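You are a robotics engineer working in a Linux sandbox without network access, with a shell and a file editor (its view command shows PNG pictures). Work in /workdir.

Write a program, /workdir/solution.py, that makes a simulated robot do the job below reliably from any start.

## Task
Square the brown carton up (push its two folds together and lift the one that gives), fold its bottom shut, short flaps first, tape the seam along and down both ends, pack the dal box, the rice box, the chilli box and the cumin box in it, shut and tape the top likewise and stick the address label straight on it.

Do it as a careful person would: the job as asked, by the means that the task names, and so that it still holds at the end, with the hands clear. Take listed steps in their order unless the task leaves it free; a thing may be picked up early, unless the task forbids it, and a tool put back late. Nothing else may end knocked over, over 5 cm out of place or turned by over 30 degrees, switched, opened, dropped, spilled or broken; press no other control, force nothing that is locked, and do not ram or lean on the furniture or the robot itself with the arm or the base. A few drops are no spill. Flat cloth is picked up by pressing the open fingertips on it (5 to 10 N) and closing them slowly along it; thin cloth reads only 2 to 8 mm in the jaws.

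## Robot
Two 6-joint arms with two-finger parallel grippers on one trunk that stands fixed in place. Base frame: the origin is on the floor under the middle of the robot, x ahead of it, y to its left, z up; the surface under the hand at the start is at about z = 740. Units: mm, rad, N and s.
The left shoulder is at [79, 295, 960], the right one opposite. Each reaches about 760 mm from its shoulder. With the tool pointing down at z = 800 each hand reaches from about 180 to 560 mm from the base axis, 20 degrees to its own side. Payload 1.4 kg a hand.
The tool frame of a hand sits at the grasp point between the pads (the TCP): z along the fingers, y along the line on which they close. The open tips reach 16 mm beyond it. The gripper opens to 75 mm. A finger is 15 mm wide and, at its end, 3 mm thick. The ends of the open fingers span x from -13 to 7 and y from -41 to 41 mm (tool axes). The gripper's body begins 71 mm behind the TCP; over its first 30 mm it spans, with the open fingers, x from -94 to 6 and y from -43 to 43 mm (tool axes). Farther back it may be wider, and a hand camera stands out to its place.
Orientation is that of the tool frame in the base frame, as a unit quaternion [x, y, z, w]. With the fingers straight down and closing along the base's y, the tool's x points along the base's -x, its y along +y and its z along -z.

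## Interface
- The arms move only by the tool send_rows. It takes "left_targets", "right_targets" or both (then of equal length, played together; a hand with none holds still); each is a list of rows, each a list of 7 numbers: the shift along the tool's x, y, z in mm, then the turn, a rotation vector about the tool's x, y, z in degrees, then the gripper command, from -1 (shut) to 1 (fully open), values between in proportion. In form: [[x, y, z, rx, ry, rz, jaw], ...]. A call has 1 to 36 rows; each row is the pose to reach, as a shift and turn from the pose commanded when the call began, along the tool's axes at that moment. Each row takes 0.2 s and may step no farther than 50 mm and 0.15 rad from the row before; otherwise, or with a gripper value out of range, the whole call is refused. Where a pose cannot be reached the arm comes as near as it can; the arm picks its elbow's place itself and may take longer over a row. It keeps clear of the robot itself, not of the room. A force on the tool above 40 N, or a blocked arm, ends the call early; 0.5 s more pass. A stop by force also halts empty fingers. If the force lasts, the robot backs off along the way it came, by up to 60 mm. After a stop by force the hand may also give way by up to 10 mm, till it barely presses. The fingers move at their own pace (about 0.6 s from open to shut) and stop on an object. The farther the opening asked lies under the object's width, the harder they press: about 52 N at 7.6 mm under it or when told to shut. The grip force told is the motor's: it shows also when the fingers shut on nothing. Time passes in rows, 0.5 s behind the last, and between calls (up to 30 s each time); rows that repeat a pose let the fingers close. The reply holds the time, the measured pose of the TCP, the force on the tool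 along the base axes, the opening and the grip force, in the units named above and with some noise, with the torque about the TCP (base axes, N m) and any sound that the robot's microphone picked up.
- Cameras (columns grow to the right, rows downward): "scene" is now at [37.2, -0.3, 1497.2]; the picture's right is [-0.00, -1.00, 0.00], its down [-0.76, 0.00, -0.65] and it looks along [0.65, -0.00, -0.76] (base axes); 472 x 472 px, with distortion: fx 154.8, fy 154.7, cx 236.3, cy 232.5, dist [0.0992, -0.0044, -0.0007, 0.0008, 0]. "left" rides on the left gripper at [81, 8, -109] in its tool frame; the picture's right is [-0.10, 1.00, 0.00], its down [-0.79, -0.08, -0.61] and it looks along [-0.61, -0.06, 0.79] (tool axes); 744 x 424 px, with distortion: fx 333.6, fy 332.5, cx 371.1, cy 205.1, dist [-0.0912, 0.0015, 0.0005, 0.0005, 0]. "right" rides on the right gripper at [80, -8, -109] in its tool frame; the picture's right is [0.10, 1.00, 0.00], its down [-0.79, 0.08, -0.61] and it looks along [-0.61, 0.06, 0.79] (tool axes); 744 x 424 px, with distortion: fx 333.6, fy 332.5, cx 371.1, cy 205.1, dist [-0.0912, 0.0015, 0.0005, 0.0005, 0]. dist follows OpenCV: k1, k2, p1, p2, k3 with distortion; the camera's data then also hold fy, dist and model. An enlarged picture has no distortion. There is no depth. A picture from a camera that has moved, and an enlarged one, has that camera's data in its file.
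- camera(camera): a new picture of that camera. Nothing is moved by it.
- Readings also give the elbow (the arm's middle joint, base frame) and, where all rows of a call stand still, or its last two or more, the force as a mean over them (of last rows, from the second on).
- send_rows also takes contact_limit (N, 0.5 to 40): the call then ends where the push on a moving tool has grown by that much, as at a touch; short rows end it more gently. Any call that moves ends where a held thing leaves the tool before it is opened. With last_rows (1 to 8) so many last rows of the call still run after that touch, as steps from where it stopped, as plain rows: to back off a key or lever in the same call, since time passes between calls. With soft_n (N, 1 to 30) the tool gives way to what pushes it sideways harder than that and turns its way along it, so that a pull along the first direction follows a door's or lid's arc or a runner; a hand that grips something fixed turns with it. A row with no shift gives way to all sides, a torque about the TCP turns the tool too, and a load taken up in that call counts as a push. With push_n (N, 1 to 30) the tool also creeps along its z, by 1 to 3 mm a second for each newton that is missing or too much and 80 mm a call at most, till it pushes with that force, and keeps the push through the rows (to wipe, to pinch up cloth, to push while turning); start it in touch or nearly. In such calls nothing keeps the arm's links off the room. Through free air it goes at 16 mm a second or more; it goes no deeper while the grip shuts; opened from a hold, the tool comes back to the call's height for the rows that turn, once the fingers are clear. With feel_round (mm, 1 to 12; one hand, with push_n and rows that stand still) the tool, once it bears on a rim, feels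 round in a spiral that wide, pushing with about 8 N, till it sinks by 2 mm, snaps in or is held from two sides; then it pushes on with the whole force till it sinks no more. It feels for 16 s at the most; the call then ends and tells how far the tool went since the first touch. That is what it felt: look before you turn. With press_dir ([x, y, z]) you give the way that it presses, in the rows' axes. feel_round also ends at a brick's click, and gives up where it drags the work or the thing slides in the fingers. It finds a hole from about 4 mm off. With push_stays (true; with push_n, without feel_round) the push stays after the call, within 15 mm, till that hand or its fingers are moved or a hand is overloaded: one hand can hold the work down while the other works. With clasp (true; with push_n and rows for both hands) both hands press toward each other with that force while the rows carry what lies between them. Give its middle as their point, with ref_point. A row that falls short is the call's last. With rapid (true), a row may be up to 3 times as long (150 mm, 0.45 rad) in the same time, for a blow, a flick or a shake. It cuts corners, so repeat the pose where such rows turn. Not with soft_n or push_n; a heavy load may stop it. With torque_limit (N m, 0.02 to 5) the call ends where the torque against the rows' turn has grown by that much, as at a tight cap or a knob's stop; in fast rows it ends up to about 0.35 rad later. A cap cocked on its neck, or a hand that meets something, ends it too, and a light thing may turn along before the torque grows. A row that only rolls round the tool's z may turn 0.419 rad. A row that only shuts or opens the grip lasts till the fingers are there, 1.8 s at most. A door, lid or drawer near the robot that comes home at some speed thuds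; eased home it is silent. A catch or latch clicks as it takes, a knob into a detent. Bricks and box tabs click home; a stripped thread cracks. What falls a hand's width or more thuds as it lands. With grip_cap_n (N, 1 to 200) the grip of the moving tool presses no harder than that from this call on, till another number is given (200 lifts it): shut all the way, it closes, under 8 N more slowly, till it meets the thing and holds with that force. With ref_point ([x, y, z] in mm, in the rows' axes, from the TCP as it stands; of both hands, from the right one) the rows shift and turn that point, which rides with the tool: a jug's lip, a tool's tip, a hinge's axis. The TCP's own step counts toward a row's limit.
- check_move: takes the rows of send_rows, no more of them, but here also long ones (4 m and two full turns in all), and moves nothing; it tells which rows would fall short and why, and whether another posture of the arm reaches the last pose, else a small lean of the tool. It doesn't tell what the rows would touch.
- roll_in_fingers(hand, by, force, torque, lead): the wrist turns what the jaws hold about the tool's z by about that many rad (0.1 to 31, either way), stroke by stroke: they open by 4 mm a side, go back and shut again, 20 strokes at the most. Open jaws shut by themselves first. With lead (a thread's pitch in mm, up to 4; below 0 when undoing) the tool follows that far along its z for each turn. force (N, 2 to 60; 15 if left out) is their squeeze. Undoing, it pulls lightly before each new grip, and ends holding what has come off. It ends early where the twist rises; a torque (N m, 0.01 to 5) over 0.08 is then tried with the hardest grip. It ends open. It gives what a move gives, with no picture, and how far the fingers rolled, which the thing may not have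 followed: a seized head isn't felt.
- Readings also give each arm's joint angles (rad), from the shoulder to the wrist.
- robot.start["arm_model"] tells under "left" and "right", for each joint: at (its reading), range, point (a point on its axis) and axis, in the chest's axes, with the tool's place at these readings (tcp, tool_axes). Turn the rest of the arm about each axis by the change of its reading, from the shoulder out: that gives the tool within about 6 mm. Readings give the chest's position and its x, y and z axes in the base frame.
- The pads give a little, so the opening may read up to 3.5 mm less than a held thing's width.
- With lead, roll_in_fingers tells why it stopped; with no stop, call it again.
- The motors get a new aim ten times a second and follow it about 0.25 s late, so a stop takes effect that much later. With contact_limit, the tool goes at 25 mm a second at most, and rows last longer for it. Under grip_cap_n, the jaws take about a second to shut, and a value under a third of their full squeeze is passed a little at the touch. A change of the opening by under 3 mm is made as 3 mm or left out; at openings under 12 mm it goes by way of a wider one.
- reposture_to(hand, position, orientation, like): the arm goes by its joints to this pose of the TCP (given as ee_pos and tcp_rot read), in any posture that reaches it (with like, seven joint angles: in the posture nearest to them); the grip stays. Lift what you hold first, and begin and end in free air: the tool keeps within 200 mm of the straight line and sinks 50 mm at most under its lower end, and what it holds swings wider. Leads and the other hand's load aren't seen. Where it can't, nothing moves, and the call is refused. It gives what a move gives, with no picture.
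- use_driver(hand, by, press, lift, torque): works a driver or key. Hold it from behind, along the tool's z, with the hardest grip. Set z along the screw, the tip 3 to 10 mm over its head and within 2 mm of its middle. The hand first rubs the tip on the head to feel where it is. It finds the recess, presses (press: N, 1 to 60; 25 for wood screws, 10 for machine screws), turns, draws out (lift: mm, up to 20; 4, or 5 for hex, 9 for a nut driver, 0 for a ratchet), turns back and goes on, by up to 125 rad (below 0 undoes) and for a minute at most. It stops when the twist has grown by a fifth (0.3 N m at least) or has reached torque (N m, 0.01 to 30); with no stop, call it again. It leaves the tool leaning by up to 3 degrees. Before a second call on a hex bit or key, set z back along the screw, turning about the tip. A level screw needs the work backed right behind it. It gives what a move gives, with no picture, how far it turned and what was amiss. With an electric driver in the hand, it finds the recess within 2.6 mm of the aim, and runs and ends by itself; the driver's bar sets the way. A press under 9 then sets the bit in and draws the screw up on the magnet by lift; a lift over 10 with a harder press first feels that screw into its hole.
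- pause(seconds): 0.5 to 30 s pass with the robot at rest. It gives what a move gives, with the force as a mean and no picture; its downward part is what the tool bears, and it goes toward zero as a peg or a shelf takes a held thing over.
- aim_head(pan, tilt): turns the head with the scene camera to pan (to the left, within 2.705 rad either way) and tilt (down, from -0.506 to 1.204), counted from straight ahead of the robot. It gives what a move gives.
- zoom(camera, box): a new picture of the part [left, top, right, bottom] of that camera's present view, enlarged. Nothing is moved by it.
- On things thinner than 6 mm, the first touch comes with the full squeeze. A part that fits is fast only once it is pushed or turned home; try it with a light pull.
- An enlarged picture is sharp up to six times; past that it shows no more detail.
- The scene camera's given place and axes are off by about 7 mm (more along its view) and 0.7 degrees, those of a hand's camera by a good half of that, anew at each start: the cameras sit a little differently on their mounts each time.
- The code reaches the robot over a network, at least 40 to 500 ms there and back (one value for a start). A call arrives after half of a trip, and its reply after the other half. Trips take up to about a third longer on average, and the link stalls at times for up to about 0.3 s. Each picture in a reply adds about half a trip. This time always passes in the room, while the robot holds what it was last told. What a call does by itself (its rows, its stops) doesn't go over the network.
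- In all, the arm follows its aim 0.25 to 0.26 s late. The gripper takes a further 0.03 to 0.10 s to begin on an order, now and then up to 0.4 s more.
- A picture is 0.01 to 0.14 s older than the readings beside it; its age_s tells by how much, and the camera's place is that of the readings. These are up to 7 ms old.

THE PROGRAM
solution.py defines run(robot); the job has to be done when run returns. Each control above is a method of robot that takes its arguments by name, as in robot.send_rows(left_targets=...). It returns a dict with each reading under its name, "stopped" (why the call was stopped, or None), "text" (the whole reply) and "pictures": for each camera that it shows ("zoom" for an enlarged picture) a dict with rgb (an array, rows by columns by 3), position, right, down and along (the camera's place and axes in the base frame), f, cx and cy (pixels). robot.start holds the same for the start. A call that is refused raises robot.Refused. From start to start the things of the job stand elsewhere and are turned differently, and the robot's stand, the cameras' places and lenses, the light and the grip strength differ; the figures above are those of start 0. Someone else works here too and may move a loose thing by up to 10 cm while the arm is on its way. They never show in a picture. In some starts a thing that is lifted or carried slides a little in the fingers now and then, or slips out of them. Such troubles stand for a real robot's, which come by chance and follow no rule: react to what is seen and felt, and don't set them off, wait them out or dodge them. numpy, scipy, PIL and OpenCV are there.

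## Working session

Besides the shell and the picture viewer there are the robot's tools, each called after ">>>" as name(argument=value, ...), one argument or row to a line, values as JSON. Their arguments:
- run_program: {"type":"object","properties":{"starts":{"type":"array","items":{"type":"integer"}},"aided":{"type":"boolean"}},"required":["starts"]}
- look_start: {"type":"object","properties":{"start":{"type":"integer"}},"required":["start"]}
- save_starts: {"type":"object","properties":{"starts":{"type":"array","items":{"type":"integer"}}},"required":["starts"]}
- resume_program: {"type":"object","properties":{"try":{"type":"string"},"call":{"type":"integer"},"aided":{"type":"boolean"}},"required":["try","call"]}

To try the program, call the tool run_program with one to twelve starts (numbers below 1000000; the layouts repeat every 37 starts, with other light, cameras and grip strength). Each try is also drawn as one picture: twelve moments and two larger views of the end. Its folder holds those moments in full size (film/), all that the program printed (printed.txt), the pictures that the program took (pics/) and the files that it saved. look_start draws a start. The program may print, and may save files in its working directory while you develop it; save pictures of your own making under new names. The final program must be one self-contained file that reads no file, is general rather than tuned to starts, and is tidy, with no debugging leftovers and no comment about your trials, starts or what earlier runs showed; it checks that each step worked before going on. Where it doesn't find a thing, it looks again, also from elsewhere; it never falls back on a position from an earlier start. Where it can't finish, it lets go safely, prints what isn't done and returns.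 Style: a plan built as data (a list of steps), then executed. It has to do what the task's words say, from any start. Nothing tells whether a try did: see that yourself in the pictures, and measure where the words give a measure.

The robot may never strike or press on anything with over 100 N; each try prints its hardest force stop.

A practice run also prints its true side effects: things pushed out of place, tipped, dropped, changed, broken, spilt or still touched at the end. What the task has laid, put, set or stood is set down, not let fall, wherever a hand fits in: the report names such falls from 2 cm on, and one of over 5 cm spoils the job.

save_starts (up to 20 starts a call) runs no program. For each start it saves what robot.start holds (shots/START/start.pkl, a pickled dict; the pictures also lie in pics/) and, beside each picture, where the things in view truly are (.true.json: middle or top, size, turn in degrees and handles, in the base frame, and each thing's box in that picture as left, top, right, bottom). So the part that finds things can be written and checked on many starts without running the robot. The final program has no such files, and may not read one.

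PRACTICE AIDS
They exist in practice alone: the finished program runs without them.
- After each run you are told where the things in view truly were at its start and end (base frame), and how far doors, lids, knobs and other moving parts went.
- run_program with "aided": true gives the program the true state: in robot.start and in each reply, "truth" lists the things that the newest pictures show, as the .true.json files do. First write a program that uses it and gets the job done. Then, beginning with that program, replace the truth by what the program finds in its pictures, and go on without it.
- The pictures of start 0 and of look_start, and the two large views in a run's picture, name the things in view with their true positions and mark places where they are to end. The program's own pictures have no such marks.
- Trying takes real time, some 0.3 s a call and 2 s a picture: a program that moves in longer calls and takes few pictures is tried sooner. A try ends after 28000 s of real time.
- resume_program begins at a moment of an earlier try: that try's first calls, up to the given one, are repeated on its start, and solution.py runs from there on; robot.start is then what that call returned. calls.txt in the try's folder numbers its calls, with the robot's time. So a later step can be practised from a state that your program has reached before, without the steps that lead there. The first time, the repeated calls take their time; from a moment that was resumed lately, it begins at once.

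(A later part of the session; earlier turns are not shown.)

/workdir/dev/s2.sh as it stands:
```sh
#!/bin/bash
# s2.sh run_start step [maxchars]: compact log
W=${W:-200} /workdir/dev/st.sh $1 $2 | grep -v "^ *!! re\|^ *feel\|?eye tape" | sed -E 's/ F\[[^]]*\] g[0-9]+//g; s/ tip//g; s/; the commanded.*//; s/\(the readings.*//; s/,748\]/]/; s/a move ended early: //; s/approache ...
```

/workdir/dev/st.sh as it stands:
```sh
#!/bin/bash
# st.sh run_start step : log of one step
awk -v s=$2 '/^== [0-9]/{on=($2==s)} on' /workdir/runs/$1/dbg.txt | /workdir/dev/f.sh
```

>>> run_program(
  starts=[137,140,143,135,131,123,168,141,145,146,57,94],
  aided=true,
)

```text
start 137: the program ran to its end; ended at 1671 s after 718 calls; force stops 0; side effects: none; picture: runs/127_start137/film.png
truly, at the start (base frame, mm): brown carton middle [352.0, 103.0, 742.0], turned -82.0 degrees; dal box middle [282.0, 501.0, 773.0], turned -117.0 degrees; brown carton inside top [308.0, 96.0, 828.0], turned -82.0 degrees; rice box middle [425.0, 438.0, 773.0], turned 58.0 degrees; chilli box middle [336.0, 292.0, 770.0], turned -137.0 degrees; cumin box middle [556.0, 479.0, 770.0], turned 89.0 degrees; address label middle [601.0, -256.0, 815.0], turned -82.0 degrees; brown carton front bottom flap middle [259.0, 90.0, 742.0], turned to 0.0 degrees (shut 90.0, open 0.0); brown carton left bottom flap middle [258.0, 125.0, 749.0], turned to 0.0 degrees (shut 90.0, open 0.0); brown carton back bottom flap middle [283.0, -79.0, 752.0], turned to 0.0 degrees (shut 90.0, open 0.0); brown carton left wall middle [347.0, 137.0, 749.0], turned to 2.0 degrees (shut 90.0, open 0.0); brown carton back wall middle [376.0, -66.0, 752.0], turned to 178.0 degrees (shut 90.0,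 open 0.0); brown carton front top flap middle [445.0, 115.0, 742.0], turned to 0.0 degrees (shut 90.0, open 0.0); brown carton left top flap middle [436.0, 150.0, 749.0], turned to 0.0 degrees (shut 90.0, open 0.0); brown carton back top flap middle [469.0, -53.0, 752.0], turned to 0.0 degrees (shut 90.0, open 0.0); red tape gun middle [375.0, -252.0, 769.0], turned 8.0 degrees
truly, at the end (base frame, mm): brown carton middle [478.0, 48.0, 792.0], turned -84.0 degrees; cumin box middle [431.0, 98.0, 777.0], turned 95.0 degrees; address label middle [348.0, 54.0, 845.0], turned 5.0 degrees; red tape gun middle [377.0, -252.0, 769.0], turned 8.0 degrees
truly, parts that move: brown carton front bottom flap turns from 90 (shut) to 0 (open) degrees: 0 at the start, 0 to 90.3 on the way, 90 at the end; brown carton left bottom flap turns from 90 (shut) to 0 (open) degrees: 0 at the start, 0 to 149.8 on the way, 89.7 at the end; brown carton back bottom flap turns from 90 (shut) to 0 (open) degrees: 0 at the start, 0 to 90.3 on the way, 90 at the end; brown carton left wall turns from 90 (shut) to 0 (open) degrees: 2 at the start, 2 to 135 on the way, 88.9 at the end; brown carton back wall turns from 90 (shut) to 0 (open) degrees: 178 at the start, 45 to 178 on the way, 91.1 at the end; brown carton front top flap turns from 90 (shut) to 0 (open) degrees: 0 at the start, -3.8 to 90.3 on the way, 90.2 at the end; brown carton left top flap turns from 90 (shut) to 0 (open) degrees: 0 at the start, 0 to 101.6 on the way, 89.9 at the end; brown carton back top flap turns from 90 (shut) to 0 (open) degrees: 0 at the start, -3.3 to 90.3 on the way, 90.2 at the end

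start 140: the program ran to its end; ended at 1726 s after 701 calls; force stops 0; side effects: none; picture: runs/127_start140/film.png
truly, at the start (base frame, mm): brown carton middle [347.0, -82.0, 742.0], turned -78.0 degrees; dal box middle [284.0, 152.0, 773.0], turned 83.0 degrees; brown carton inside top [303.0, -91.0, 828.0], turned -78.0 degrees; rice box middle [444.0, 226.0, 773.0], turned 147.0 degrees; chilli box middle [585.0, -62.0, 770.0], turned 77.0 degrees; cumin box middle [563.0, 324.0, 770.0], turned -123.0 degrees; address label middle [673.0, -425.0, 815.0], turned -106.0 degrees; brown carton left bottom flap middle [251.0, -66.0, 749.0], turned to 0.0 degrees (shut 90.0, open 0.0); brown carton front bottom flap middle [255.0, -101.0, 742.0], turned to 0.0 degrees (shut 90.0, open 0.0); brown carton left wall middle [339.0, -47.0, 749.0], turned to 2.0 degrees (shut 90.0, open 0.0); brown carton back bottom flap middle [290.0, -267.0, 752.0], turned to 0.0 degrees (shut 90.0, open 0.0); brown carton back wall middle [382.0, -248.0, 752.0], turned to 178.0 degrees (shut 90.0, open 0.0); brown carton left top flap middle [427.0, -29.0, 749.0], turned to 0.0 degrees (shut 90.0, open 0.0); brown carton front top flap middle [439.0, -62.0, 742.0], turned to 0.0 degrees (shut 90.0, open 0.0); brown carton back top flap middle [474.0, -228.0, 752.0], turned to 0.0 degrees (shut 90.0, open 0.0)
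truly, at the end (base frame, mm): cumin box middle [494.0, 33.0, 777.0], turned -100.0 degrees; address label middle [401.0, 0.0, 845.0], turned -8.0 degrees; red tape gun middle [452.0, -559.0, 769.0], turned -5.0 degrees
truly, parts that move: brown carton left bottom flap turns from 90 (shut) to 0 (open) degrees: 0 at the start, 0 to 152 on the way, 89.7 at the end; brown carton front bottom flap turns from 90 (shut) to 0 (open) degrees: 0 at the start, 0 to 90.4 on the way, 90 at the end; brown carton left wall turns from 90 (shut) to 0 (open) degrees: 2 at the start, 2 to 135 on the way, 90.1 at the end; brown carton back bottom flap turns from 90 (shut) to 0 (open) degrees: 0 at the start, 0 to 90.4 on the way, 90 at the end; brown carton back wall turns from 90 (shut) to 0 (open) degrees: 178 at the start, 45 to 178 on the way, 89.9 at the end; brown carton left top flap turns from 90 (shut) to 0 (open) degrees: 0 at the start, 0 to 100.3 on the way, 89.9 at the end; brown carton front top flap turns from 90 (shut) to 0 (open) degrees: 0 at the start, -3.2 to 90.3 on the way, 90.2 at the end; brown carton back top flap turns from 90 (shut) to 0 (open) degrees: 0 at the start, -0.8 to 90.3 on the way, 90.2 at the end

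start 143: the program ran to its end; ended at 912 s after 410 calls; force stops 3, the hardest at 82 N; side effects: none; picture: runs/127_start143/film.png
truly, at the start (base frame, mm): brown carton middle [482.0, -11.0, 742.0], turned -87.0 degrees; dal box middle [339.0, 149.0, 773.0], turned -78.0 degrees; brown carton inside top [437.0, -14.0, 828.0], turned -87.0 degrees; rice box middle [404.0, 367.0, 773.0], turned -136.0 degrees; chilli box middle [483.0, 205.0, 770.0], turned 82.0 degrees; cumin box middle [664.0, 206.0, 770.0], turned -175.0 degrees; address label middle [767.0, -411.0, 815.0], turned -70.0 degrees; brown carton front bottom flap middle [388.0, -17.0, 742.0], turned to 0.0 degrees (shut 90.0, open 0.0); brown carton left bottom flap middle [390.0, 18.0, 749.0], turned to 0.0 degrees (shut 90.0, open 0.0); brown carton back bottom flap middle [398.0, -187.0, 752.0], turned to 0.0 degrees (shut 90.0, open 0.0); brown carton left wall middle [480.0, 24.0, 749.0], turned to 2.0 degrees (shut 90.0, open 0.0); brown carton back wall middle [492.0, -181.0, 752.0], turned to 178.0 degrees (shut 90.0, open 0.0); brown carton left top flap middle [569.0, 29.0, 749.0], turned to 0.0 degrees (shut 90.0, open 0.0); brown carton front top flap middle [575.0, -6.0, 742.0], turned to 0.0 degrees (shut 90.0, open 0.0); brown carton back top flap middle [586.0, -175.0, 752.0], turned to 0.0 degrees (shut 90.0, open 0.0)
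truly, at the end (base frame, mm): brown carton middle [361.0, 15.0, 792.0], turned 94.0 degrees; dal box middle [544.0, 278.0, 765.0], turned -59.0 degrees; rice box middle [405.0, 420.0, 773.0], turned 177.0 degrees; chilli box middle [515.0, 419.0, 770.0], turned 176.0 degrees; cumin box middle [664.0, 206.0, 770.0], turned -175.0 degrees; address label middle [767.0, -411.0, 815.0], turned -70.0 degrees; red tape gun middle [379.0, -524.0, 769.0], turned -106.0 degrees
truly, parts that move: brown carton front bottom flap turns from 90 (shut) to 0 (open) degrees: 0 at the start, 0 to 90.3 on the way, 90.3 at the end; brown carton left bottom flap turns from 90 (shut) to 0 (open) degrees: 0 at the start, 0 to 150.6 on the way, 90 at the end; brown carton back bottom flap turns from 90 (shut) to 0 (open) degrees: 0 at the start, 0 to 90.4 on the way, 90.3 at the end; brown carton left wall turns from 90 (shut) to 0 (open) degrees: 2 at the start, 2 to 135 on the way, 87.8 at the end; brown carton back wall turns from 90 (shut) to 0 (open) degrees: 178 at the start, 45 to 178 on the way, 92.2 at the end; brown carton left top flap turns from 90 (shut) to 0 (open) degrees: 0 at the start, 0 to 0.6 on the way, 0.6 at the end; brown carton front top flap turns from 90 (shut) to 0 (open) degrees: 0 at the start, -0.9 to 8 on the way, 0.6 at the end; brown carton back top flap turns from 90 (shut) to 0 (open) degrees: 0 at the start, -0.2 to 6.5 on the way, -0.2 at the end

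start 135: the program ran to its end; ended at 2346 s after 905 calls; force stops 0; side effects: none; picture: runs/127_start135/film.png
truly, at the start (base frame, mm): dal box middle [260.0, 369.0, 773.0], turned 92.0 degrees; brown carton inside top [417.0, 160.0, 828.0], turned -80.0 degrees; rice box middle [361.0, 415.0, 773.0], turned -115.0 degrees; chilli box middle [504.0, 368.0, 770.0], turned -142.0 degrees; cumin box middle [663.0, 381.0, 770.0], turned -92.0 degrees; address label middle [637.0, -240.0, 815.0], turned -106.0 degrees; brown carton back bottom flap middle [397.0, -16.0, 752.0], turned to 0.0 degrees (shut 90.0, open 0.0); brown carton left bottom flap middle [367.0, 187.0, 749.0], turned to 0.0 degrees (shut 90.0, open 0.0); brown carton left wall middle [455.0, 202.0, 749.0], turned to 2.0 degrees (shut 90.0, open 0.0); brown carton front bottom flap middle [369.0, 152.0, 742.0], turned to 0.0 degrees (shut 90.0, open 0.0); brown carton back wall middle [490.0, 0.0, 752.0], turned to 178.0 degrees (shut 90.0, open 0.0); brown carton left top flap middle [544.0, 217.0, 749.0], turned to 0.0 degrees (shut 90.0, open 0.0); brown carton back top flap middle [582.0, 16.0, 752.0], turned to 0.0 degrees (shut 90.0, open 0.0); red tape gun middle [393.0, -346.0, 769.0], turned 4.0 degrees
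truly, at the end (base frame, mm): brown carton middle [529.0, 12.0, 792.0], turned -93.0 degrees; cumin box middle [492.0, 89.0, 777.0], turned 83.0 degrees; address label middle [402.0, 21.0, 845.0], turned -3.0 degrees; red tape gun middle [400.0, -355.0, 767.0], turned 3.0 degrees
truly, parts that move: brown carton back bottom flap turns from 90 (shut) to 0 (open) degrees: 0 at the start, -0.2 to 90.3 on the way, 90 at the end; brown carton left bottom flap turns from 90 (shut) to 0 (open) degrees: 0 at the start, 0 to 151.5 on the way, 89.7 at the end; brown carton left wall turns from 90 (shut) to 0 (open) degrees: 2 at the start, 2 to 135 on the way, 88.9 at the end; brown carton front bottom flap turns from 90 (shut) to 0 (open) degrees: 0 at the start, 0 to 90.4 on the way, 90 at the end; brown carton back wall turns from 90 (shut) to 0 (open) degrees: 178 at the start, 45 to 178 on the way, 91.1 at the end; brown carton left top flap turns from 90 (shut) to 0 (open) degrees: 0 at the start, -2 to 107 on the way, 89.9 at the end; brown carton back top flap turns from 90 (shut) to 0 (open) degrees: 0 at the start, -1.3 to 90.3 on the way, 90.2 at the end; brown carton front top flap turns from 90 (shut) to 0 (open) degrees: 0 at the start, -6.6 to 90.3 on the way, 90.2 at the end

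start 131: the program ran to its end; ended at 1573 s after 693 calls; force stops 0; side effects: none; picture: runs/127_start131/film.png
truly, at the start (base frame, mm): dal box middle [292.0, 272.0, 773.0], turned -93.0 degrees; brown carton inside top [385.0, 90.0, 828.0], turned -122.0 degrees; rice box middle [362.0, 409.0, 773.0], turned 165.0 degrees; chilli box middle [222.0, 157.0, 770.0], turned 97.0 degrees; cumin box middle [649.0, 225.0, 770.0], turned 166.0 degrees; address label middle [647.0, -373.0, 815.0], turned -84.0 degrees; brown carton back bottom flap middle [253.0, -28.0, 752.0], turned to 0.0 degrees (shut 90.0, open 0.0); brown carton back wall middle [332.0, -78.0, 752.0], turned to 178.0 degrees (shut 90.0, open 0.0); brown carton left bottom flap middle [365.0, 144.0, 749.0], turned to 0.0 degrees (shut 90.0, open 0.0); brown carton back top flap middle [412.0, -127.0, 752.0], turned to 0.0 degrees (shut 90.0, open 0.0); brown carton front bottom flap middle [343.0, 116.0, 742.0], turned to 0.0 degrees (shut 90.0, open 0.0); brown carton left wall middle [441.0, 96.0, 749.0], turned to 2.0 degrees (shut 90.0, open 0.0); brown carton front top flap middle [502.0, 17.0, 742.0], turned to 0.0 degrees (shut 90.0, open 0.0); brown carton left top flap middle [517.0, 49.0, 749.0], turned to 0.0 degrees (shut 90.0, open 0.0)
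truly, at the end (base frame, mm): cumin box middle [476.0, 136.0, 777.0], turned -93.0 degrees; address label middle [398.0, 60.0, 845.0], turned 3.0 degrees; red tape gun middle [427.0, -488.0, 769.0], turned -7.0 degrees
truly, parts that move: brown carton back bottom flap turns from 90 (shut) to 0 (open) degrees: 0 at the start, 0 to 90.4 on the way, 90 at the end; brown carton back wall turns from 90 (shut) to 0 (open) degrees: 178 at the start, 45 to 178 on the way, 91.2 at the end; brown carton left bottom flap turns from 90 (shut) to 0 (open) degrees: 0 at the start, 0 to 154.8 on the way, 89.7 at the end; brown carton back top flap turns from 90 (shut) to 0 (open) degrees: 0 at the start, -2.4 to 90.3 on the way, 90.2 at the end; brown carton front bottom flap turns from 90 (shut) to 0 (open) degrees: 0 at the start, 0 to 90.4 on the way, 90 at the end; brown carton left wall turns from 90 (shut) to 0 (open) degrees: 2 at the start, 2 to 135 on the way, 88.8 at the end; brown carton front top flap turns from 90 (shut) to 0 (open) degrees: 0 at the start, -1.2 to 90.3 on the way, 90 at the end; brown carton left top flap turns from 90 (shut) to 0 (open) degrees: 0 at the start, -2.6 to 106.7 on the way, 90 at the end

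start 123: the program ran to its end; ended at 1733 s after 697 calls; force stops 0; side effects: none; picture: runs/127_start123/film.png
truly, at the start (base frame, mm): brown carton middle [379.0, -33.0, 742.0], turned -85.0 degrees; dal box middle [372.0, 301.0, 773.0], turned 47.0 degrees; brown carton inside top [335.0, -37.0, 828.0], turned -85.0 degrees; rice box middle [541.0, 344.0, 773.0], turned 143.0 degrees; chilli box middle [516.0, 163.0, 770.0], turned 87.0 degrees; cumin box middle [664.0, 268.0, 770.0], turned -35.0 degrees; address label middle [658.0, -372.0, 815.0], turned -92.0 degrees; brown carton front bottom flap middle [286.0, -41.0, 742.0], turned to 0.0 degrees (shut 90.0, open 0.0); brown carton left bottom flap middle [286.0, -6.0, 749.0], turned to 0.0 degrees (shut 90.0, open 0.0); brown carton left wall middle [376.0, 2.0, 749.0], turned to 2.0 degrees (shut 90.0, open 0.0); brown carton back bottom flap middle [301.0, -210.0, 752.0], turned to 0.0 degrees (shut 90.0, open 0.0); brown carton back wall middle [394.0, -202.0, 752.0], turned to 178.0 degrees (shut 90.0, open 0.0); brown carton left top flap middle [465.0, 10.0, 749.0], turned to 0.0 degrees (shut 90.0, open 0.0); brown carton front top flap middle [473.0, -24.0, 742.0], turned to 0.0 degrees (shut 90.0, open 0.0); brown carton back top flap middle [488.0, -193.0, 752.0], turned to 0.0 degrees (shut 90.0, open 0.0)
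truly, at the end (base frame, mm): cumin box middle [480.0, 99.0, 777.0], turned 88.0 degrees; address label middle [394.0, 38.0, 845.0], turned 0.0 degrees; red tape gun middle [477.0, -534.0, 769.0], turned 11.0 degrees
truly, parts that move: brown carton front bottom flap turns from 90 (shut) to 0 (open) degrees: 0 at the start, 0 to 90.5 on the way, 90 at the end; brown carton left bottom flap turns from 90 (shut) to 0 (open) degrees: 0 at the start, 0 to 152.5 on the way, 89.7 at the end; brown carton left wall turns from 90 (shut) to 0 (open) degrees: 2 at the start, 2 to 135 on the way, 89.4 at the end; brown carton back bottom flap turns from 90 (shut) to 0 (open) degrees: 0 at the start, 0 to 90.5 on the way, 90 at the end; brown carton back wall turns from 90 (shut) to 0 (open) degrees: 178 at the start, 45 to 178 on the way, 90.6 at the end; brown carton left top flap turns from 90 (shut) to 0 (open) degrees: 0 at the start, -1.6 to 107.3 on the way, 89.9 at the end; brown carton front top flap turns from 90 (shut) to 0 (open) degrees: 0 at the start, -4.1 to 90.3 on the way, 90.2 at the end; brown carton back top flap turns from 90 (shut) to 0 (open) degrees: 0 at the start, -4.3 to 90.3 on the way, 90.2 at the end

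start 168: the program ran to its end; ended at 2091 s after 792 calls; force stops 0; side effects: none; picture: runs/127_start168/film.png
truly, at the start (base frame, mm): dal box middle [292.0, 272.0, 773.0], turned -93.0 degrees; brown carton inside top [385.0, 90.0, 828.0], turned -122.0 degrees; rice box middle [362.0, 409.0, 773.0], turned 165.0 degrees; chilli box middle [222.0, 157.0, 770.0], turned 97.0 degrees; cumin box middle [649.0, 225.0, 770.0], turned 166.0 degrees; address label middle [647.0, -373.0, 815.0], turned -84.0 degrees; brown carton back bottom flap middle [253.0, -28.0, 752.0], turned to 0.0 degrees (shut 90.0, open 0.0); brown carton back wall middle [332.0, -78.0, 752.0], turned to 178.0 degrees (shut 90.0, open 0.0); brown carton left bottom flap middle [365.0, 144.0, 749.0], turned to 0.0 degrees (shut 90.0, open 0.0); brown carton front bottom flap middle [343.0, 116.0, 742.0], turned to 0.0 degrees (shut 90.0, open 0.0); brown carton back top flap middle [412.0, -127.0, 752.0], turned to 0.0 degrees (shut 90.0, open 0.0); brown carton left wall middle [441.0, 96.0, 749.0], turned to 2.0 degrees (shut 90.0, open 0.0); brown carton front top flap middle [502.0, 17.0, 742.0], turned to 0.0 degrees (shut 90.0, open 0.0); brown carton left top flap middle [517.0, 49.0, 749.0], turned to 0.0 degrees (shut 90.0, open 0.0)
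truly, at the end (base frame, mm): brown carton middle [525.0, 76.0, 792.0], turned -84.0 degrees; cumin box middle [476.0, 144.0, 777.0], turned -91.0 degrees; address label middle [397.0, 62.0, 845.0], turned 6.0 degrees; red tape gun middle [398.0, -478.0, 769.0], turned -6.0 degrees
truly, parts that move: brown carton back bottom flap turns from 90 (shut) to 0 (open) degrees: 0 at the start, 0 to 90.4 on the way, 90 at the end; brown carton back wall turns from 90 (shut) to 0 (open) degrees: 178 at the start, 45 to 178 on the way, 91.2 at the end; brown carton left bottom flap turns from 90 (shut) to 0 (open) degrees: 0 at the start, 0 to 154.9 on the way, 89.7 at the end; brown carton front bottom flap turns from 90 (shut) to 0 (open) degrees: 0 at the start, 0 to 90.5 on the way, 90 at the end; brown carton back top flap turns from 90 (shut) to 0 (open) degrees: 0 at the start, -4.6 to 90.3 on the way, 90.2 at the end; brown carton left wall turns from 90 (shut) to 0 (open) degrees: 2 at the start, 2 to 135 on the way, 88.8 at the end; brown carton front top flap turns from 90 (shut) to 0 (open) degrees: 0 at the start, -1.8 to 90.3 on the way, 89.9 at the end; brown carton left top flap turns from 90 (shut) to 0 (open) degrees: 0 at the start, -1.6 to 107.4 on the way, 89.9 at the end

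start 141: the program ran to its end; ended at 119 s after 147 calls; force stops 0; side effects: none; picture: runs/127_start141/film.png
truly, at the start (base frame, mm): brown carton middle [239.0, -204.0, 742.0], turned -132.0 degrees; dal box middle [458.0, 119.0, 773.0], turned -3.0 degrees; brown carton inside top [206.0, -174.0, 828.0], turned -132.0 degrees; rice box middle [364.0, -48.0, 773.0], turned -129.0 degrees; chilli box middle [501.0, -43.0, 770.0], turned 127.0 degrees; cumin box middle [569.0, -193.0, 770.0], turned -109.0 degrees; address label middle [141.0, -662.0, 815.0], turned -158.0 degrees; brown carton front top flap middle [309.0, -266.0, 742.0], turned to 0.0 degrees (shut 90.0, open 0.0); brown carton left top flap middle [330.0, -237.0, 749.0], turned to 0.0 degrees (shut 90.0, open 0.0); brown carton back top flap middle [197.0, -393.0, 752.0], turned to 0.0 degrees (shut 90.0, open 0.0); brown carton left wall middle [262.0, -177.0, 749.0], turned to 2.0 degrees (shut 90.0, open 0.0); brown carton back wall middle [126.0, -331.0, 752.0], turned to 178.0 degrees (shut 90.0, open 0.0); brown carton front bottom flap middle [169.0, -141.0, 742.0], turned to 0.0 degrees (shut 90.0, open 0.0); brown carton left bottom flap middle [195.0, -118.0, 749.0], turned to 0.0 degrees (shut 90.0, open 0.0); brown carton back bottom flap middle [56.0, -269.0, 752.0], turned to 0.0 degrees (shut 90.0, open 0.0); leaflet middle [475.0, -512.0, 873.0], turned -136.0 degrees
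truly, at the end (base frame, mm): brown carton middle [239.0, -204.0, 742.0], turned -132.0 degrees; dal box middle [458.0, 119.0, 773.0], turned -3.0 degrees; brown carton inside top [206.0, -174.0, 828.0], turned -132.0 degrees; rice box middle [364.0, -48.0, 773.0], turned -129.0 degrees; chilli box middle [501.0, -43.0, 770.0], turned 127.0 degrees; cumin box middle [569.0, -193.0, 770.0], turned -109.0 degrees; address label middle [141.0, -662.0, 815.0], turned -158.0 degrees; leaflet middle [475.0, -512.0, 873.0], turned -136.0 degrees; label feeder middle [150.0, -686.0, 777.0], turned -158.0 degrees; brown carton back top flap middle [197.0, -393.0, 752.0], turned to 0.0 degrees (shut 90.0, open 0.0); brown carton back wall middle [126.0, -331.0, 752.0], turned to 178.0 degrees (shut 90.0, open 0.0); red tape gun middle [-28.0, -481.0, 769.0], turned -32.0 degrees; brown carton front top flap middle [309.0, -266.0, 742.0], turned to 0.0 degrees (shut 90.0, open 0.0); brown carton left top flap middle [330.0, -237.0, 749.0], turned to 0.0 degrees (shut 90.0, open 0.0)
truly, parts that move: brown carton front top flap turns from 90 (shut) to 0 (open) degrees: 0 at the start, 0 to 0 on the way, 0 at the end; brown carton left top flap turns from 90 (shut) to 0 (open) degrees: 0 at the start, 0 to 0 on the way, 0 at the end; brown carton back top flap turns from 90 (shut) to 0 (open) degrees: 0 at the start, 0 to 0 on the way, 0 at the end; brown carton left wall turns from 90 (shut) to 0 (open) degrees: 2 at the start, 2 to 2 on the way, 2 at the end; brown carton back wall turns from 90 (shut) to 0 (open) degrees: 178 at the start, 178 to 178 on the way, 178 at the end; brown carton front bottom flap turns from 90 (shut) to 0 (open) degrees: 0 at the start, 0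 to 0 on the way, 0 at the end; brown carton left bottom flap turns from 90 (shut) to 0 (open) degrees: 0 at the start, 0 to 0 on the way, 0 at the end; brown carton back bottom flap turns from 90 (shut) to 0 (open) degrees: 0 at the start, 0 to 0 on the way, 0 at the end

start 145: the program ran to its end; ended at 118 s after 147 calls; force stops 0; side effects: none; picture: runs/127_start145/film.png
truly, at the start (base frame, mm): brown carton middle [246.0, -219.0, 742.0], turned -139.0 degrees; dal box middle [345.0, 53.0, 773.0], turned -144.0 degrees; brown carton inside top [217.0, -185.0, 828.0], turned -139.0 degrees; rice box middle [469.0, 52.0, 773.0], turned -147.0 degrees; chilli box middle [620.0, -3.0, 770.0], turned -147.0 degrees; cumin box middle [670.0, -202.0, 770.0], turned -101.0 degrees; address label middle [233.0, -652.0, 815.0], turned -125.0 degrees; brown carton front top flap middle [308.0, -289.0, 742.0], turned to 0.0 degrees (shut 90.0, open 0.0); brown carton left top flap middle [332.0, -263.0, 749.0], turned to 0.0 degrees (shut 90.0, open 0.0); brown carton back top flap middle [180.0, -401.0, 752.0], turned to 0.0 degrees (shut 90.0, open 0.0); brown carton left wall middle [273.0, -196.0, 749.0], turned to 2.0 degrees (shut 90.0, open 0.0); leaflet middle [497.0, -480.0, 873.0], turned -131.0 degrees; brown carton back wall middle [119.0, -331.0, 752.0], turned to 178.0 degrees (shut 90.0, open 0.0); brown carton front bottom flap middle [185.0, -148.0, 742.0], turned to 0.0 degrees (shut 90.0, open 0.0); brown carton left bottom flap middle [214.0, -128.0, 749.0], turned to 0.0 degrees (shut 90.0, open 0.0); brown carton back bottom flap middle [57.0, -260.0, 752.0], turned to 0.0 degrees (shut 90.0, open 0.0)
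truly, at the end (base frame, mm): brown carton middle [246.0, -219.0, 742.0], turned -139.0 degrees; dal box middle [345.0, 53.0, 773.0], turned -144.0 degrees; brown carton inside top [217.0, -185.0, 828.0], turned -139.0 degrees; rice box middle [469.0, 52.0, 773.0], turned -147.0 degrees; chilli box middle [620.0, -3.0, 770.0], turned -147.0 degrees; cumin box middle [670.0, -202.0, 770.0], turned -101.0 degrees; address label middle [233.0, -652.0, 815.0], turned -125.0 degrees; label feeder middle [254.0, -667.0, 777.0], turned -125.0 degrees; leaflet middle [497.0, -480.0, 873.0], turned -131.0 degrees; brown carton back top flap middle [180.0, -401.0, 752.0], turned to 0.0 degrees (shut 90.0, open 0.0); brown carton back wall middle [119.0, -331.0, 752.0], turned to 178.0 degrees (shut 90.0, open 0.0); red tape gun middle [-29.0, -568.0, 769.0], turned -24.0 degrees; brown carton front top flap middle [308.0, -289.0, 742.0], turned to 0.0 degrees (shut 90.0, open 0.0); brown carton left top flap middle [332.0, -263.0, 749.0], turned to 0.0 degrees (shut 90.0, open 0.0); brown carton left wall middle [273.0, -196.0, 749.0], turned to 2.0 degrees (shut 90.0, open 0.0); brown carton back bottom flap middle [57.0, -260.0, 752.0], turned to 0.0 degrees (shut 90.0, open 0.0)
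truly, parts that move: brown carton front top flap turns from 90 (shut) to 0 (open) degrees: 0 at the start, 0 to 0 on the way, 0 at the end; brown carton left top flap turns from 90 (shut) to 0 (open) degrees: 0 at the start, 0 to 0 on the way, 0 at the end; brown carton back top flap turns from 90 (shut) to 0 (open) degrees: 0 at the start, 0 to 0 on the way, 0 at the end; brown carton left wall turns from 90 (shut) to 0 (open) degrees: 2 at the start, 2 to 2 on the way, 2 at the end; brown carton back wall turns from 90 (shut) to 0 (open) degrees: 178 at the start, 178 to 178 on the way, 178 at the end; brown carton front bottom flap turns from 90 (shut) to 0 (open) degrees: 0 at the start, 0 to 0 on the way, 0 at the end; brown carton left bottom flap turns from 90 (shut) to 0 (open) degrees: 0 at the start, 0 to 0 on the way, 0 at the end; brown carton back bottom flap turns from 90 (shut) to 0 (open) degrees: 0 at the start, 0 to 0 on the way, 0 at the end

start 146: the program ran to its end; ended at 1558 s after 668 calls; force stops 0; side effects: none; picture: runs/127_start146/film.png
truly, at the start (base frame, mm): dal box middle [282.0, 452.0, 773.0], turned -47.0 degrees; brown carton inside top [330.0, 56.0, 828.0], turned -90.0 degrees; rice box middle [350.0, 308.0, 773.0], turned -90.0 degrees; chilli box middle [430.0, 413.0, 770.0], turned 104.0 degrees; cumin box middle [258.0, 331.0, 770.0], turned 116.0 degrees; address label middle [587.0, -245.0, 815.0], turned -90.0 degrees; brown carton back bottom flap middle [280.0, -114.0, 752.0], turned to 0.0 degrees (shut 90.0, open 0.0); brown carton front bottom flap middle [281.0, 56.0, 742.0], turned to 0.0 degrees (shut 90.0, open 0.0); brown carton left bottom flap middle [285.0, 91.0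, 749.0], turned to 0.0 degrees (shut 90.0, open 0.0); brown carton back wall middle [373.0, -114.0, 752.0], turned to 178.0 degrees (shut 90.0, open 0.0); brown carton left wall middle [375.0, 91.0, 749.0], turned to 2.0 degrees (shut 90.0, open 0.0); brown carton back top flap middle [467.0, -115.0, 752.0], turned to 0.0 degrees (shut 90.0, open 0.0); brown carton front top flap middle [468.0, 55.0, 742.0], turned to 0.0 degrees (shut 90.0, open 0.0); brown carton left top flap middle [464.0, 90.0, 749.0], turned to 0.0 degrees (shut 90.0, open 0.0); red tape gun middle [391.0, -361.0, 769.0], turned 10.0 degrees
truly, at the end (base frame, mm): brown carton middle [506.0, 15.0, 792.0], turned -91.0 degrees; cumin box middle [465.0, 88.0, 777.0], turned -94.0 degrees; address label middle [375.0, 25.0, 845.0], turned -1.0 degrees; red tape gun middle [392.0, -370.0, 769.0], turned 7.0 degrees
truly, parts that move: brown carton back bottom flap turns from 90 (shut) to 0 (open) degrees: 0 at the start, 0 to 90.3 on the way, 90 at the end; brown carton front bottom flap turns from 90 (shut) to 0 (open) degrees: 0 at the start, 0 to 90.3 on the way, 90 at the end; brown carton left bottom flap turns from 90 (shut) to 0 (open) degrees: 0 at the start, 0 to 149.9 on the way, 89.7 at the end; brown carton back wall turns from 90 (shut) to 0 (open) degrees: 178 at the start, 45 to 178 on the way, 91.1 at the end; brown carton left wall turns from 90 (shut) to 0 (open) degrees: 2 at the start, 2 to 135 on the way, 88.9 at the end; brown carton back top flap turns from 90 (shut) to 0 (open) degrees: 0 at the start, -1.2 to 90.3 on the way, 90.2 at the end; brown carton front top flap turns from 90 (shut) to 0 (open) degrees: 0 at the start, -1.5 to 90.3 on the way, 90.2 at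 the end; brown carton left top flap turns from 90 (shut) to 0 (open) degrees: 0 at the start, -1.4 to 103.8 on the way, 89.9 at the end

start 57: the program ran to its end; ended at 1638 s after 701 calls; force stops 0; side effects: none; picture: runs/127_start57/film.png
truly, at the start (base frame, mm): dal box middle [292.0, 272.0, 773.0], turned -93.0 degrees; brown carton inside top [385.0, 90.0, 828.0], turned -122.0 degrees; rice box middle [362.0, 409.0, 773.0], turned 165.0 degrees; chilli box middle [222.0, 157.0, 770.0], turned 97.0 degrees; cumin box middle [649.0, 225.0, 770.0], turned 166.0 degrees; address label middle [647.0, -373.0, 815.0], turned -84.0 degrees; brown carton left bottom flap middle [365.0, 144.0, 749.0], turned to 0.0 degrees (shut 90.0, open 0.0); brown carton back bottom flap middle [253.0, -28.0, 752.0], turned to 0.0 degrees (shut 90.0, open 0.0); brown carton back wall middle [332.0, -78.0, 752.0], turned to 178.0 degrees (shut 90.0, open 0.0); brown carton front bottom flap middle [343.0, 116.0, 742.0], turned to 0.0 degrees (shut 90.0, open 0.0); brown carton back top flap middle [412.0, -127.0, 752.0], turned to 0.0 degrees (shut 90.0, open 0.0); brown carton left wall middle [441.0, 96.0, 749.0], turned to 2.0 degrees (shut 90.0, open 0.0); brown carton front top flap middle [502.0, 17.0, 742.0], turned to 0.0 degrees (shut 90.0, open 0.0); brown carton left top flap middle [517.0, 49.0, 749.0], turned to 0.0 degrees (shut 90.0, open 0.0)
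truly, at the end (base frame, mm): brown carton middle [519.0, 70.0, 792.0], turned -87.0 degrees; cumin box middle [473.0, 138.0, 777.0], turned -93.0 degrees; address label middle [392.0, 64.0, 845.0], turned 3.0 degrees; red tape gun middle [396.0, -472.0, 769.0], turned -7.0 degrees
truly, parts that move: brown carton left bottom flap turns from 90 (shut) to 0 (open) degrees: 0 at the start, 0 to 154.9 on the way, 89.7 at the end; brown carton back bottom flap turns from 90 (shut) to 0 (open) degrees: 0 at the start, 0 to 90.4 on the way, 90 at the end; brown carton back wall turns from 90 (shut) to 0 (open) degrees: 178 at the start, 45 to 178 on the way, 91 at the end; brown carton front bottom flap turns from 90 (shut) to 0 (open) degrees: 0 at the start, 0 to 90.5 on the way, 90 at the end; brown carton back top flap turns from 90 (shut) to 0 (open) degrees: 0 at the start, -1.1 to 90.3 on the way, 89.5 at the end; brown carton left wall turns from 90 (shut) to 0 (open) degrees: 2 at the start, 2 to 135 on the way, 89 at the end; brown carton front top flap turns from 90 (shut) to 0 (open) degrees: 0 at the start, -0.6 to 90.3 on the way, 89.9 at the end; brown carton left top flap turns from 90 (shut) to 0 (open) degrees: 0 at the start, -1.5 to 108 on the way, 89.7 at the end

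start 94: the program ran to its end; ended at 1747 s after 700 calls; force stops 0; side effects: none; picture: runs/127_start94/film.png
truly, at the start (base frame, mm): dal box middle [292.0, 272.0, 773.0], turned -93.0 degrees; brown carton inside top [385.0, 90.0, 828.0], turned -122.0 degrees; rice box middle [362.0, 409.0, 773.0], turned 165.0 degrees; chilli box middle [222.0, 157.0, 770.0], turned 97.0 degrees; cumin box middle [649.0, 225.0, 770.0], turned 166.0 degrees; address label middle [647.0, -373.0, 815.0], turned -84.0 degrees; brown carton back bottom flap middle [253.0, -28.0, 752.0], turned to 0.0 degrees (shut 90.0, open 0.0); brown carton back wall middle [332.0, -78.0, 752.0], turned to 178.0 degrees (shut 90.0, open 0.0); brown carton back top flap middle [412.0, -127.0, 752.0], turned to 0.0 degrees (shut 90.0, open 0.0); brown carton left bottom flap middle [365.0, 144.0, 749.0], turned to 0.0 degrees (shut 90.0, open 0.0); brown carton front bottom flap middle [343.0, 116.0, 742.0], turned to 0.0 degrees (shut 90.0, open 0.0); brown carton left wall middle [441.0, 96.0, 749.0], turned to 2.0 degrees (shut 90.0, open 0.0); brown carton front top flap middle [502.0, 17.0, 742.0], turned to 0.0 degrees (shut 90.0, open 0.0); brown carton left top flap middle [517.0, 49.0, 749.0], turned to 0.0 degrees (shut 90.0, open 0.0)
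truly, at the end (base frame, mm): brown carton middle [521.0, 39.0, 792.0], turned -90.0 degrees; cumin box middle [477.0, 103.0, 777.0], turned -94.0 degrees; address label middle [391.0, 40.0, 845.0], turned 0.0 degrees; red tape gun middle [414.0, -481.0, 769.0], turned -7.0 degrees
truly, parts that move: brown carton back bottom flap turns from 90 (shut) to 0 (open) degrees: 0 at the start, 0 to 90.5 on the way, 90 at the end; brown carton back wall turns from 90 (shut) to 0 (open) degrees: 178 at the start, 45 to 178 on the way, 90.6 at the end; brown carton back top flap turns from 90 (shut) to 0 (open) degrees: 0 at the start, -3.5 to 90.3 on the way, 90.2 at the end; brown carton left bottom flap turns from 90 (shut) to 0 (open) degrees: 0 at the start, 0 to 155 on the way, 89.7 at the end; brown carton front bottom flap turns from 90 (shut) to 0 (open) degrees: 0 at the start, 0 to 90.5 on the way, 90 at the end; brown carton left wall turns from 90 (shut) to 0 (open) degrees: 2 at the start, 2 to 135 on the way, 89.4 at the end; brown carton front top flap turns from 90 (shut) to 0 (open) degrees: 0 at the start, -2.6 to 90.3 on the way, 90.1 at the end; brown carton left top flap turns from 90 (shut) to 0 (open) degrees: 0 at the start, -4.8 to 106.8 on the way, 89.9 at the end
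```

```bash
cd /workdir; for s in 137 140 143 135 131 123 168 146 57 94; do echo "-- $s: $(grep -c . runs/127_start$s/dbg.txt) $(tail -1 runs/127_start$s/dbg.txt)"; grep -n "^== [0-9]\|>>\|stuck t" runs/127_start$s/dbg.txt | awk '/== [0-9]/{st=$2} />>/{print "   step " st ": " substr($0,1,150)} /stuck t/{print "   step " st " stuck"}'; done
```

```text
-- 137: 225 == END t=1671
   step 10 stuck
-- 140: 225 == END t=1726
-- 143: 124 == GAVE UP
   step 13: 116:>> Trouble: a move ended early: stopped in row 6 (left hand): the force on the tool passed its limit at 40 N (the readings are from after the stop
   step 13: 119:>> Trouble: a move ended early: stopped in row 23 (left hand): the force on the tool passed its limit at 40 N (the readings are from after the sto
   step 13: 123:>> Trouble: a move ended early: stopped in row 8 (left hand): the force on the tool passed its limit at 82 N (the readings are from after the stop
-- 135: 306 == END t=2346
   step 10: 94:>> Trouble: the roller does not meet the carton where it should
   step 10: 124:>> Trouble: the roller does not meet the carton where it should
   step 18: 209:>> Trouble: the far long flap did not fold as it should
-- 131: 232 == END t=1573
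-- 123: 215 == END t=1733
-- 168: 245 == END t=2090
   step 15: 127:>> Trouble: could not take the chilli box
   step 15: 133:>> Trouble: could not take the chilli box
-- 146: 220 == END t=1558
   step 7 stuck
-- 57: 226 == END t=1638
-- 94: 231 == END t=1746
```

```bash
cd /workdir && sed -n 104,124p runs/127_start143/dbg.txt | cut -c1-420; echo; dev/s2.sh 127_start168 15 2500; tail -12 runs/127_start143/calls.txt | cut -c1-200
```

```text
   end 58
== 11 see that the seam of the bottom is taped all along call 332 t=750
seam [] t=750  i:([452,27,921],93,None)
== 12 turn the carton over call 335 t=754
clasped t=771 l tip[446 150 856] e[16 23 -6] F[-1  8 -2] g0 | r tip[456 -94 858] e[ 18 -23  -5] F[ 0 -9  0] g50 i:([452,28,922],93,None) lw:87.8 rbf:92.4
rolled t=782 l tip[447 149 905] e[ 8 18 -4] F[-1  9 -2] g0 | r tip[447 -95 916] e[  4 -20   7] F[  0 -10   1] g50 i:([445,28,846],92,None) lw:87.8
down t=785 l tip[445 149 808] e[ 6 18 -1] F[-1  9  0] g0 | r tip[448 -96 817] e[  5 -20   8] F[  0 -10   2] g50 i:([449,29,748],93,None) lw:87.8
== 13 pack the dal box call 353 t=799
  ## 818 heard: thud stopped in row 10 (left hand): the held thing left the too
   moved dal box [587. 383.  90.] [533. 290. 121.]
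  ## 848 stopped in row 6 (left hand): the force on the tool passed its limit a
STOP pic 376 goal {'l': [535, 319, 777]} t=848 l tip[533 324 788] e[0 0 0] F[ 0 -1  1] g75 i:([450,29,748],93,None)
>> Trouble: a move ended early: stopped in row 6 (left hand): the force on the tool passed its limit at 40 N (the readings are from after the stop); the commanded pose is now the measured one
  ## 884 stopped in row 23 (left hand): the force on the tool passed its limit 
STOP pic 394 goal {'l': [544, 249, 854]} t=884 l tip[550 255 888] e[0 0 0] F[1 0 1] g75 i:([450,29,748],93,None)
>> Trouble: a move ended early: stopped in row 23 (left hand): the force on the tool passed its limit at 40 N (the readings are from after the stop); the commanded pose is now the measured one
   ?eye dal box None hand (100, 50, 66) [519. 296. 127.] err [ 29. -16.   3.]
  ## 903 stopped in row 8 (left hand): the force on the tool passed its limit a
STOP pic 405 goal {'l': [528, 280, 795]} t=903 l tip[564 271 800] e[0 0 0] F[2 0 0] g75 i:([447,22,748],94,None)
>> Trouble: a move ended early: stopped in row 8 (left hand): the force on the tool passed its limit at 82 N (the readings are from after the stop); the commanded pose is now the measured one
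== GAVE UP

== 15 pack the chilli box call 380 t=1011;clasped t=1023 l[452 186 815] e[13 22 0] | r[445 -59 817] e[5 -17 0] i:([450,53],88);rolled t=1026 l[438 189 815] e[16 16 -8] | r[450 -52 825] e[2 -20 1] i:([446,54,753],93);down t=1028 l[438 189 815] e[16 17 5] | r[448 -53 816] e[1 -21 7] i:([445,56,749],92); ?eye chilli box None hand (85, 45, 60) [211 155 102] err [-1 -11 5];clasped t=1087 l[485 200 822] e[19 27 7] | r[452 -44 815] e[4 -16 -5] i:([467,69],82);rolled t=1091 l[442 193 821] e[19 20 -2] | r[447 -50 821] e[0 -18 -3] i:([444,57,752],91);down t=1092 l[441 193 820] e[19 20 11] | r[449 -51 817] e[3 -19 7] i:([445,58,751],91); ?eye chilli box None hand (85, 45, 60) [295 326 24] err [-50 -4 7]; ?eye chilli box None hand (85, 45, 60) [305 342 -67] err [-36 -16 -84]; ?eye chilli box None hand (85, 45, 60) [294 326 24] err [-51 -4 7]; ?eye chilli box None hand (85, 45, 60) [305 342 -66] err [-36 -16 -83]; ?eye chilli box None hand (85, 45, 60) [305 342 -66] err [-36 -16 -83];>> Trouble: could not take the chilli box; ?eye chilli box None hand (85, 45, 60) [295 326 25] err [-50 -3 8]; ?eye chilli box None hand (85, 45, 60) [304 342 -66] err [-37 -17 -83]; ?eye chilli box None hand (85, 45, 60) [295 326 24] err [-50 -4 7]; ?eye chilli box None hand (85, 45, 60) [295 326 24] err [-50 -4 7]; ?eye chilli box None hand (85, 45, 60) [296 326 25] err [-49 -4 8];>> Trouble: could not take the chilli box; ?eye chilli box None hand (85, 45, 60) [317 313 -69] err [-33 15 -86]; ?eye chilli box None hand (85, 45, 60) [304 342 -66] err [-36 -16 -83]; ?eye chilli box None hand (85, 45, 60) [344 330 23] err [-2 7 6]; moved chilli box [344 330 23] [338 374 25]; ?eye chilli box None hand (85, 45, 60) [339 372 32] err [1 -1 6];half t=1282 l[480 8 827] e[-3 1 2] i:([446,58],92);in t=1285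 l[493 9 787] e[0 2 4] i:([446,58],92);

399 893.3 s zoom
400 893.9 s zoom
401 894.4 s zoom
402 900.5 s send_rows
403 900.5 s camera
404 903.3 s send_rows
405 903.3 s zoom
406 904.8 s send_rows
407 906.4 s send_rows
408 907.1 s send_rows
409 912.0 s send_rows
410 912.0 s camera
```

View /workdir/runs/127_start143/film.png

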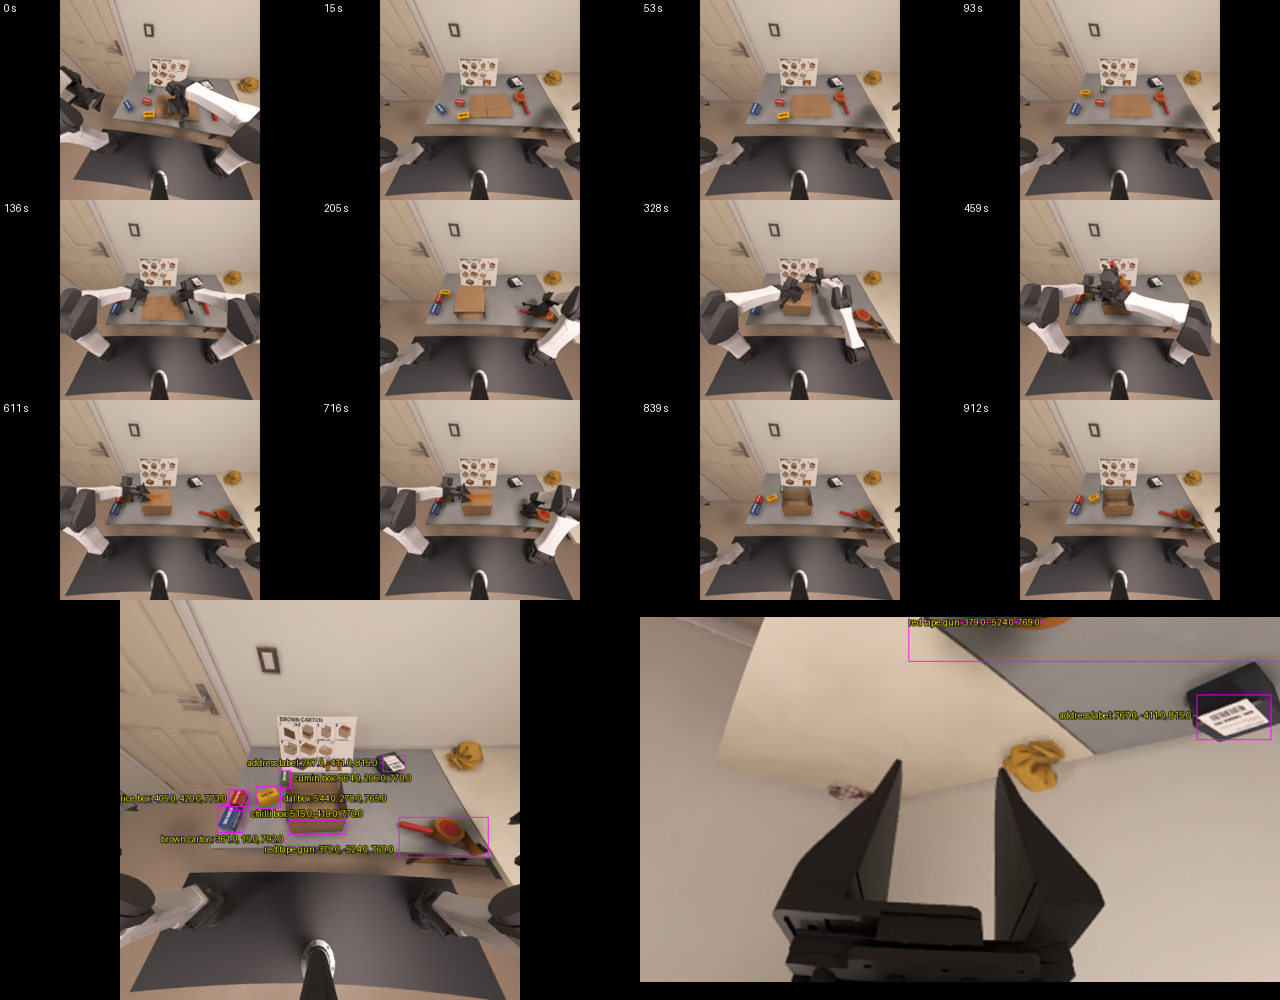

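```bash
cd /workdir && ls runs/127_start143/pics | sed -n '/^3[6-9]\|^4/p' | grep png | tr '\n' ' '; sed -n 368,398p runs/127_start143/calls.txt | tr '\n' ';'; grep -n "def box_below" -B2 -A22 src/c_eyes.py; grep -n "def box(" -A32 src/c_eyes.py
```

```text
370_zoom.png 371_zoom.png 373_right.png 378_zoom.png 380_zoom.png 381_zoom.png 384_zoom.png 385_zoom.png 386_zoom.png 387_zoom.png 399_zoom.png 400_zoom.png 401_zoom.png 403_zoom.png 404_zoom.png 405_zoom.png 407_left.png 416_left.png 419_zoom.png 420_zoom.png 421_zoom.png 422_zoom.png 424_left.png 426_zoom.png 431_zoom.png 432_zoom.png 433_zoom.png 435_left.png 442_zoom.png 445_zoom.png 450_zoom.png 451_zoom.png 452_zoom.png 454_left.png 456_zoom.png 461_scene.png 368 838.7 s send_rows;369 838.8 s zoom;370 839.5 s zoom;371 840.0 s zoom;372 840.4 s zoom;373 845.6 s send_rows;374 845.7 s camera;375 848.0 s send_rows;376 848.1 s zoom;377 849.5 s send_rows;378 850.9 s send_rows;379 851.7 s send_rows;380 855.9 s send_rows;381 856.0 s zoom;382 856.7 s zoom;383 857.2 s zoom;384 862.4 s send_rows;385 862.5 s camera;386 865.1 s send_rows;387 870.9 s send_rows;388 872.7 s send_rows;389 873.5 s send_rows;390 874.7 s send_rows;391 878.7 s send_rows;392 878.8 s zoom;393 884.3 s send_rows;394 884.4 s zoom;395 885.8 s send_rows;396 887.2 s send_rows;397 888.0 s send_rows;398 893.2 s send_rows;161-        return found.place, found.joints
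162-
163:    def box_below(self, name, guess):
164-        """The same as the left hand sees it from just above, or no place."""
165-        matches = box_in(self.view('left'), name, 4, name in self.fallen)
166-        found = best(m for m in matches if m.score > 0.55 and m.place.distance(guess) < 130)
167-        return turned_to(found, guess.yaw).place, found.joints
168-
169-    def packed(self, name, c):
170-        """Looks into the carton with the left hand."""
171-        length, width, height = BOXES[name]
172-        self.rig.swing(peering(c.at(*SLOTS[name][:2], 1085)), hold=2)
173-        seen = share(self.view('left'), BOX_COLOURS[name], c, (-END, END), (-HALF, HALF), TABLE + height + 8).mean()
174-        return seen * 4 * END * HALF > length * width / 10
175-
176-    def gun(self, guess):
177-        """The place at which the handle is gripped, headed toward the roll."""
178-        found = self.find('tape gun', guns_in, guess, (40, 0, 775), 280, 0.57, 'right', 200)
179-        self.gun_face, self.gun_edge, self.gun_rise = 1 if found.joints == 0 else -1, round(sin(found.joints)), 0
180-        return found.place
181-
182-    def gun_below(self, guess, spread):
183-        """The gun as the right hand sees it from above, or None. Its handle may rest on something."""
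184-        model = handle(HANDLE_TOP + self.gun_rise, spread, HANDLE_LENGTH[self.gun_face])
185-        found = best(m for m in handles_in(self.view('right'), model) if m.score > 0.7 and m.place.distance(guess) < 160)
158:    def box(self, name, guess):
159-        """The place of the box, and its size as it lies."""
160-        found = self.find(name + ' box', lambda view: box_in(view, name, 1, name in self.fallen), guess, (0, 0, 775), 170, 0.7, 'left')
161-        return found.place, found.joints
162-
163-    def box_below(self, name, guess):
164-        """The same as the left hand sees it from just above, or no place."""
165-        matches = box_in(self.view('left'), name, 4, name in self.fallen)
166-        found = best(m for m in matches if m.score > 0.55 and m.place.distance(guess) < 130)
167-        return turned_to(found, guess.yaw).place, found.joints
168-
169-    def packed(self, name, c):
170-        """Looks into the carton with the left hand."""
171-        length, width, height = BOXES[name]
172-        self.rig.swing(peering(c.at(*SLOTS[name][:2], 1085)), hold=2)
173-        seen = share(self.view('left'), BOX_COLOURS[name], c, (-END, END), (-HALF, HALF), TABLE + height + 8).mean()
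174-        return seen * 4 * END * HALF > length * width / 10
175-
176-    def gun(self, guess):
177-        """The place at which the handle is gripped, headed toward the roll."""
178-        found = self.find('tape gun', guns_in, guess, (40, 0, 775), 280, 0.57, 'right', 200)
179-        self.gun_face, self.gun_edge, self.gun_rise = 1 if found.joints == 0 else -1, round(sin(found.joints)), 0
180-        return found.place
181-
182-    def gun_below(self, guess, spread):
183-        """The gun as the right hand sees it from above, or None. Its handle may rest on something."""
184-        model = handle(HANDLE_TOP + self.gun_rise, spread, HANDLE_LENGTH[self.gun_face])
185-        found = best(m for m in handles_in(self.view('right'), model) if m.score > 0.7 and m.place.distance(guess) < 160)
186-        if found.score:
187-            rise = found.joints[0] - HANDLE_TOP
188-            self.gun_rise = rise * (rise > 20)
189-            return turned_to(found, guess.yaw).place.moved(HANDLE_GRIP[self.gun_face] - found.joints[1] / 2)
190-
```

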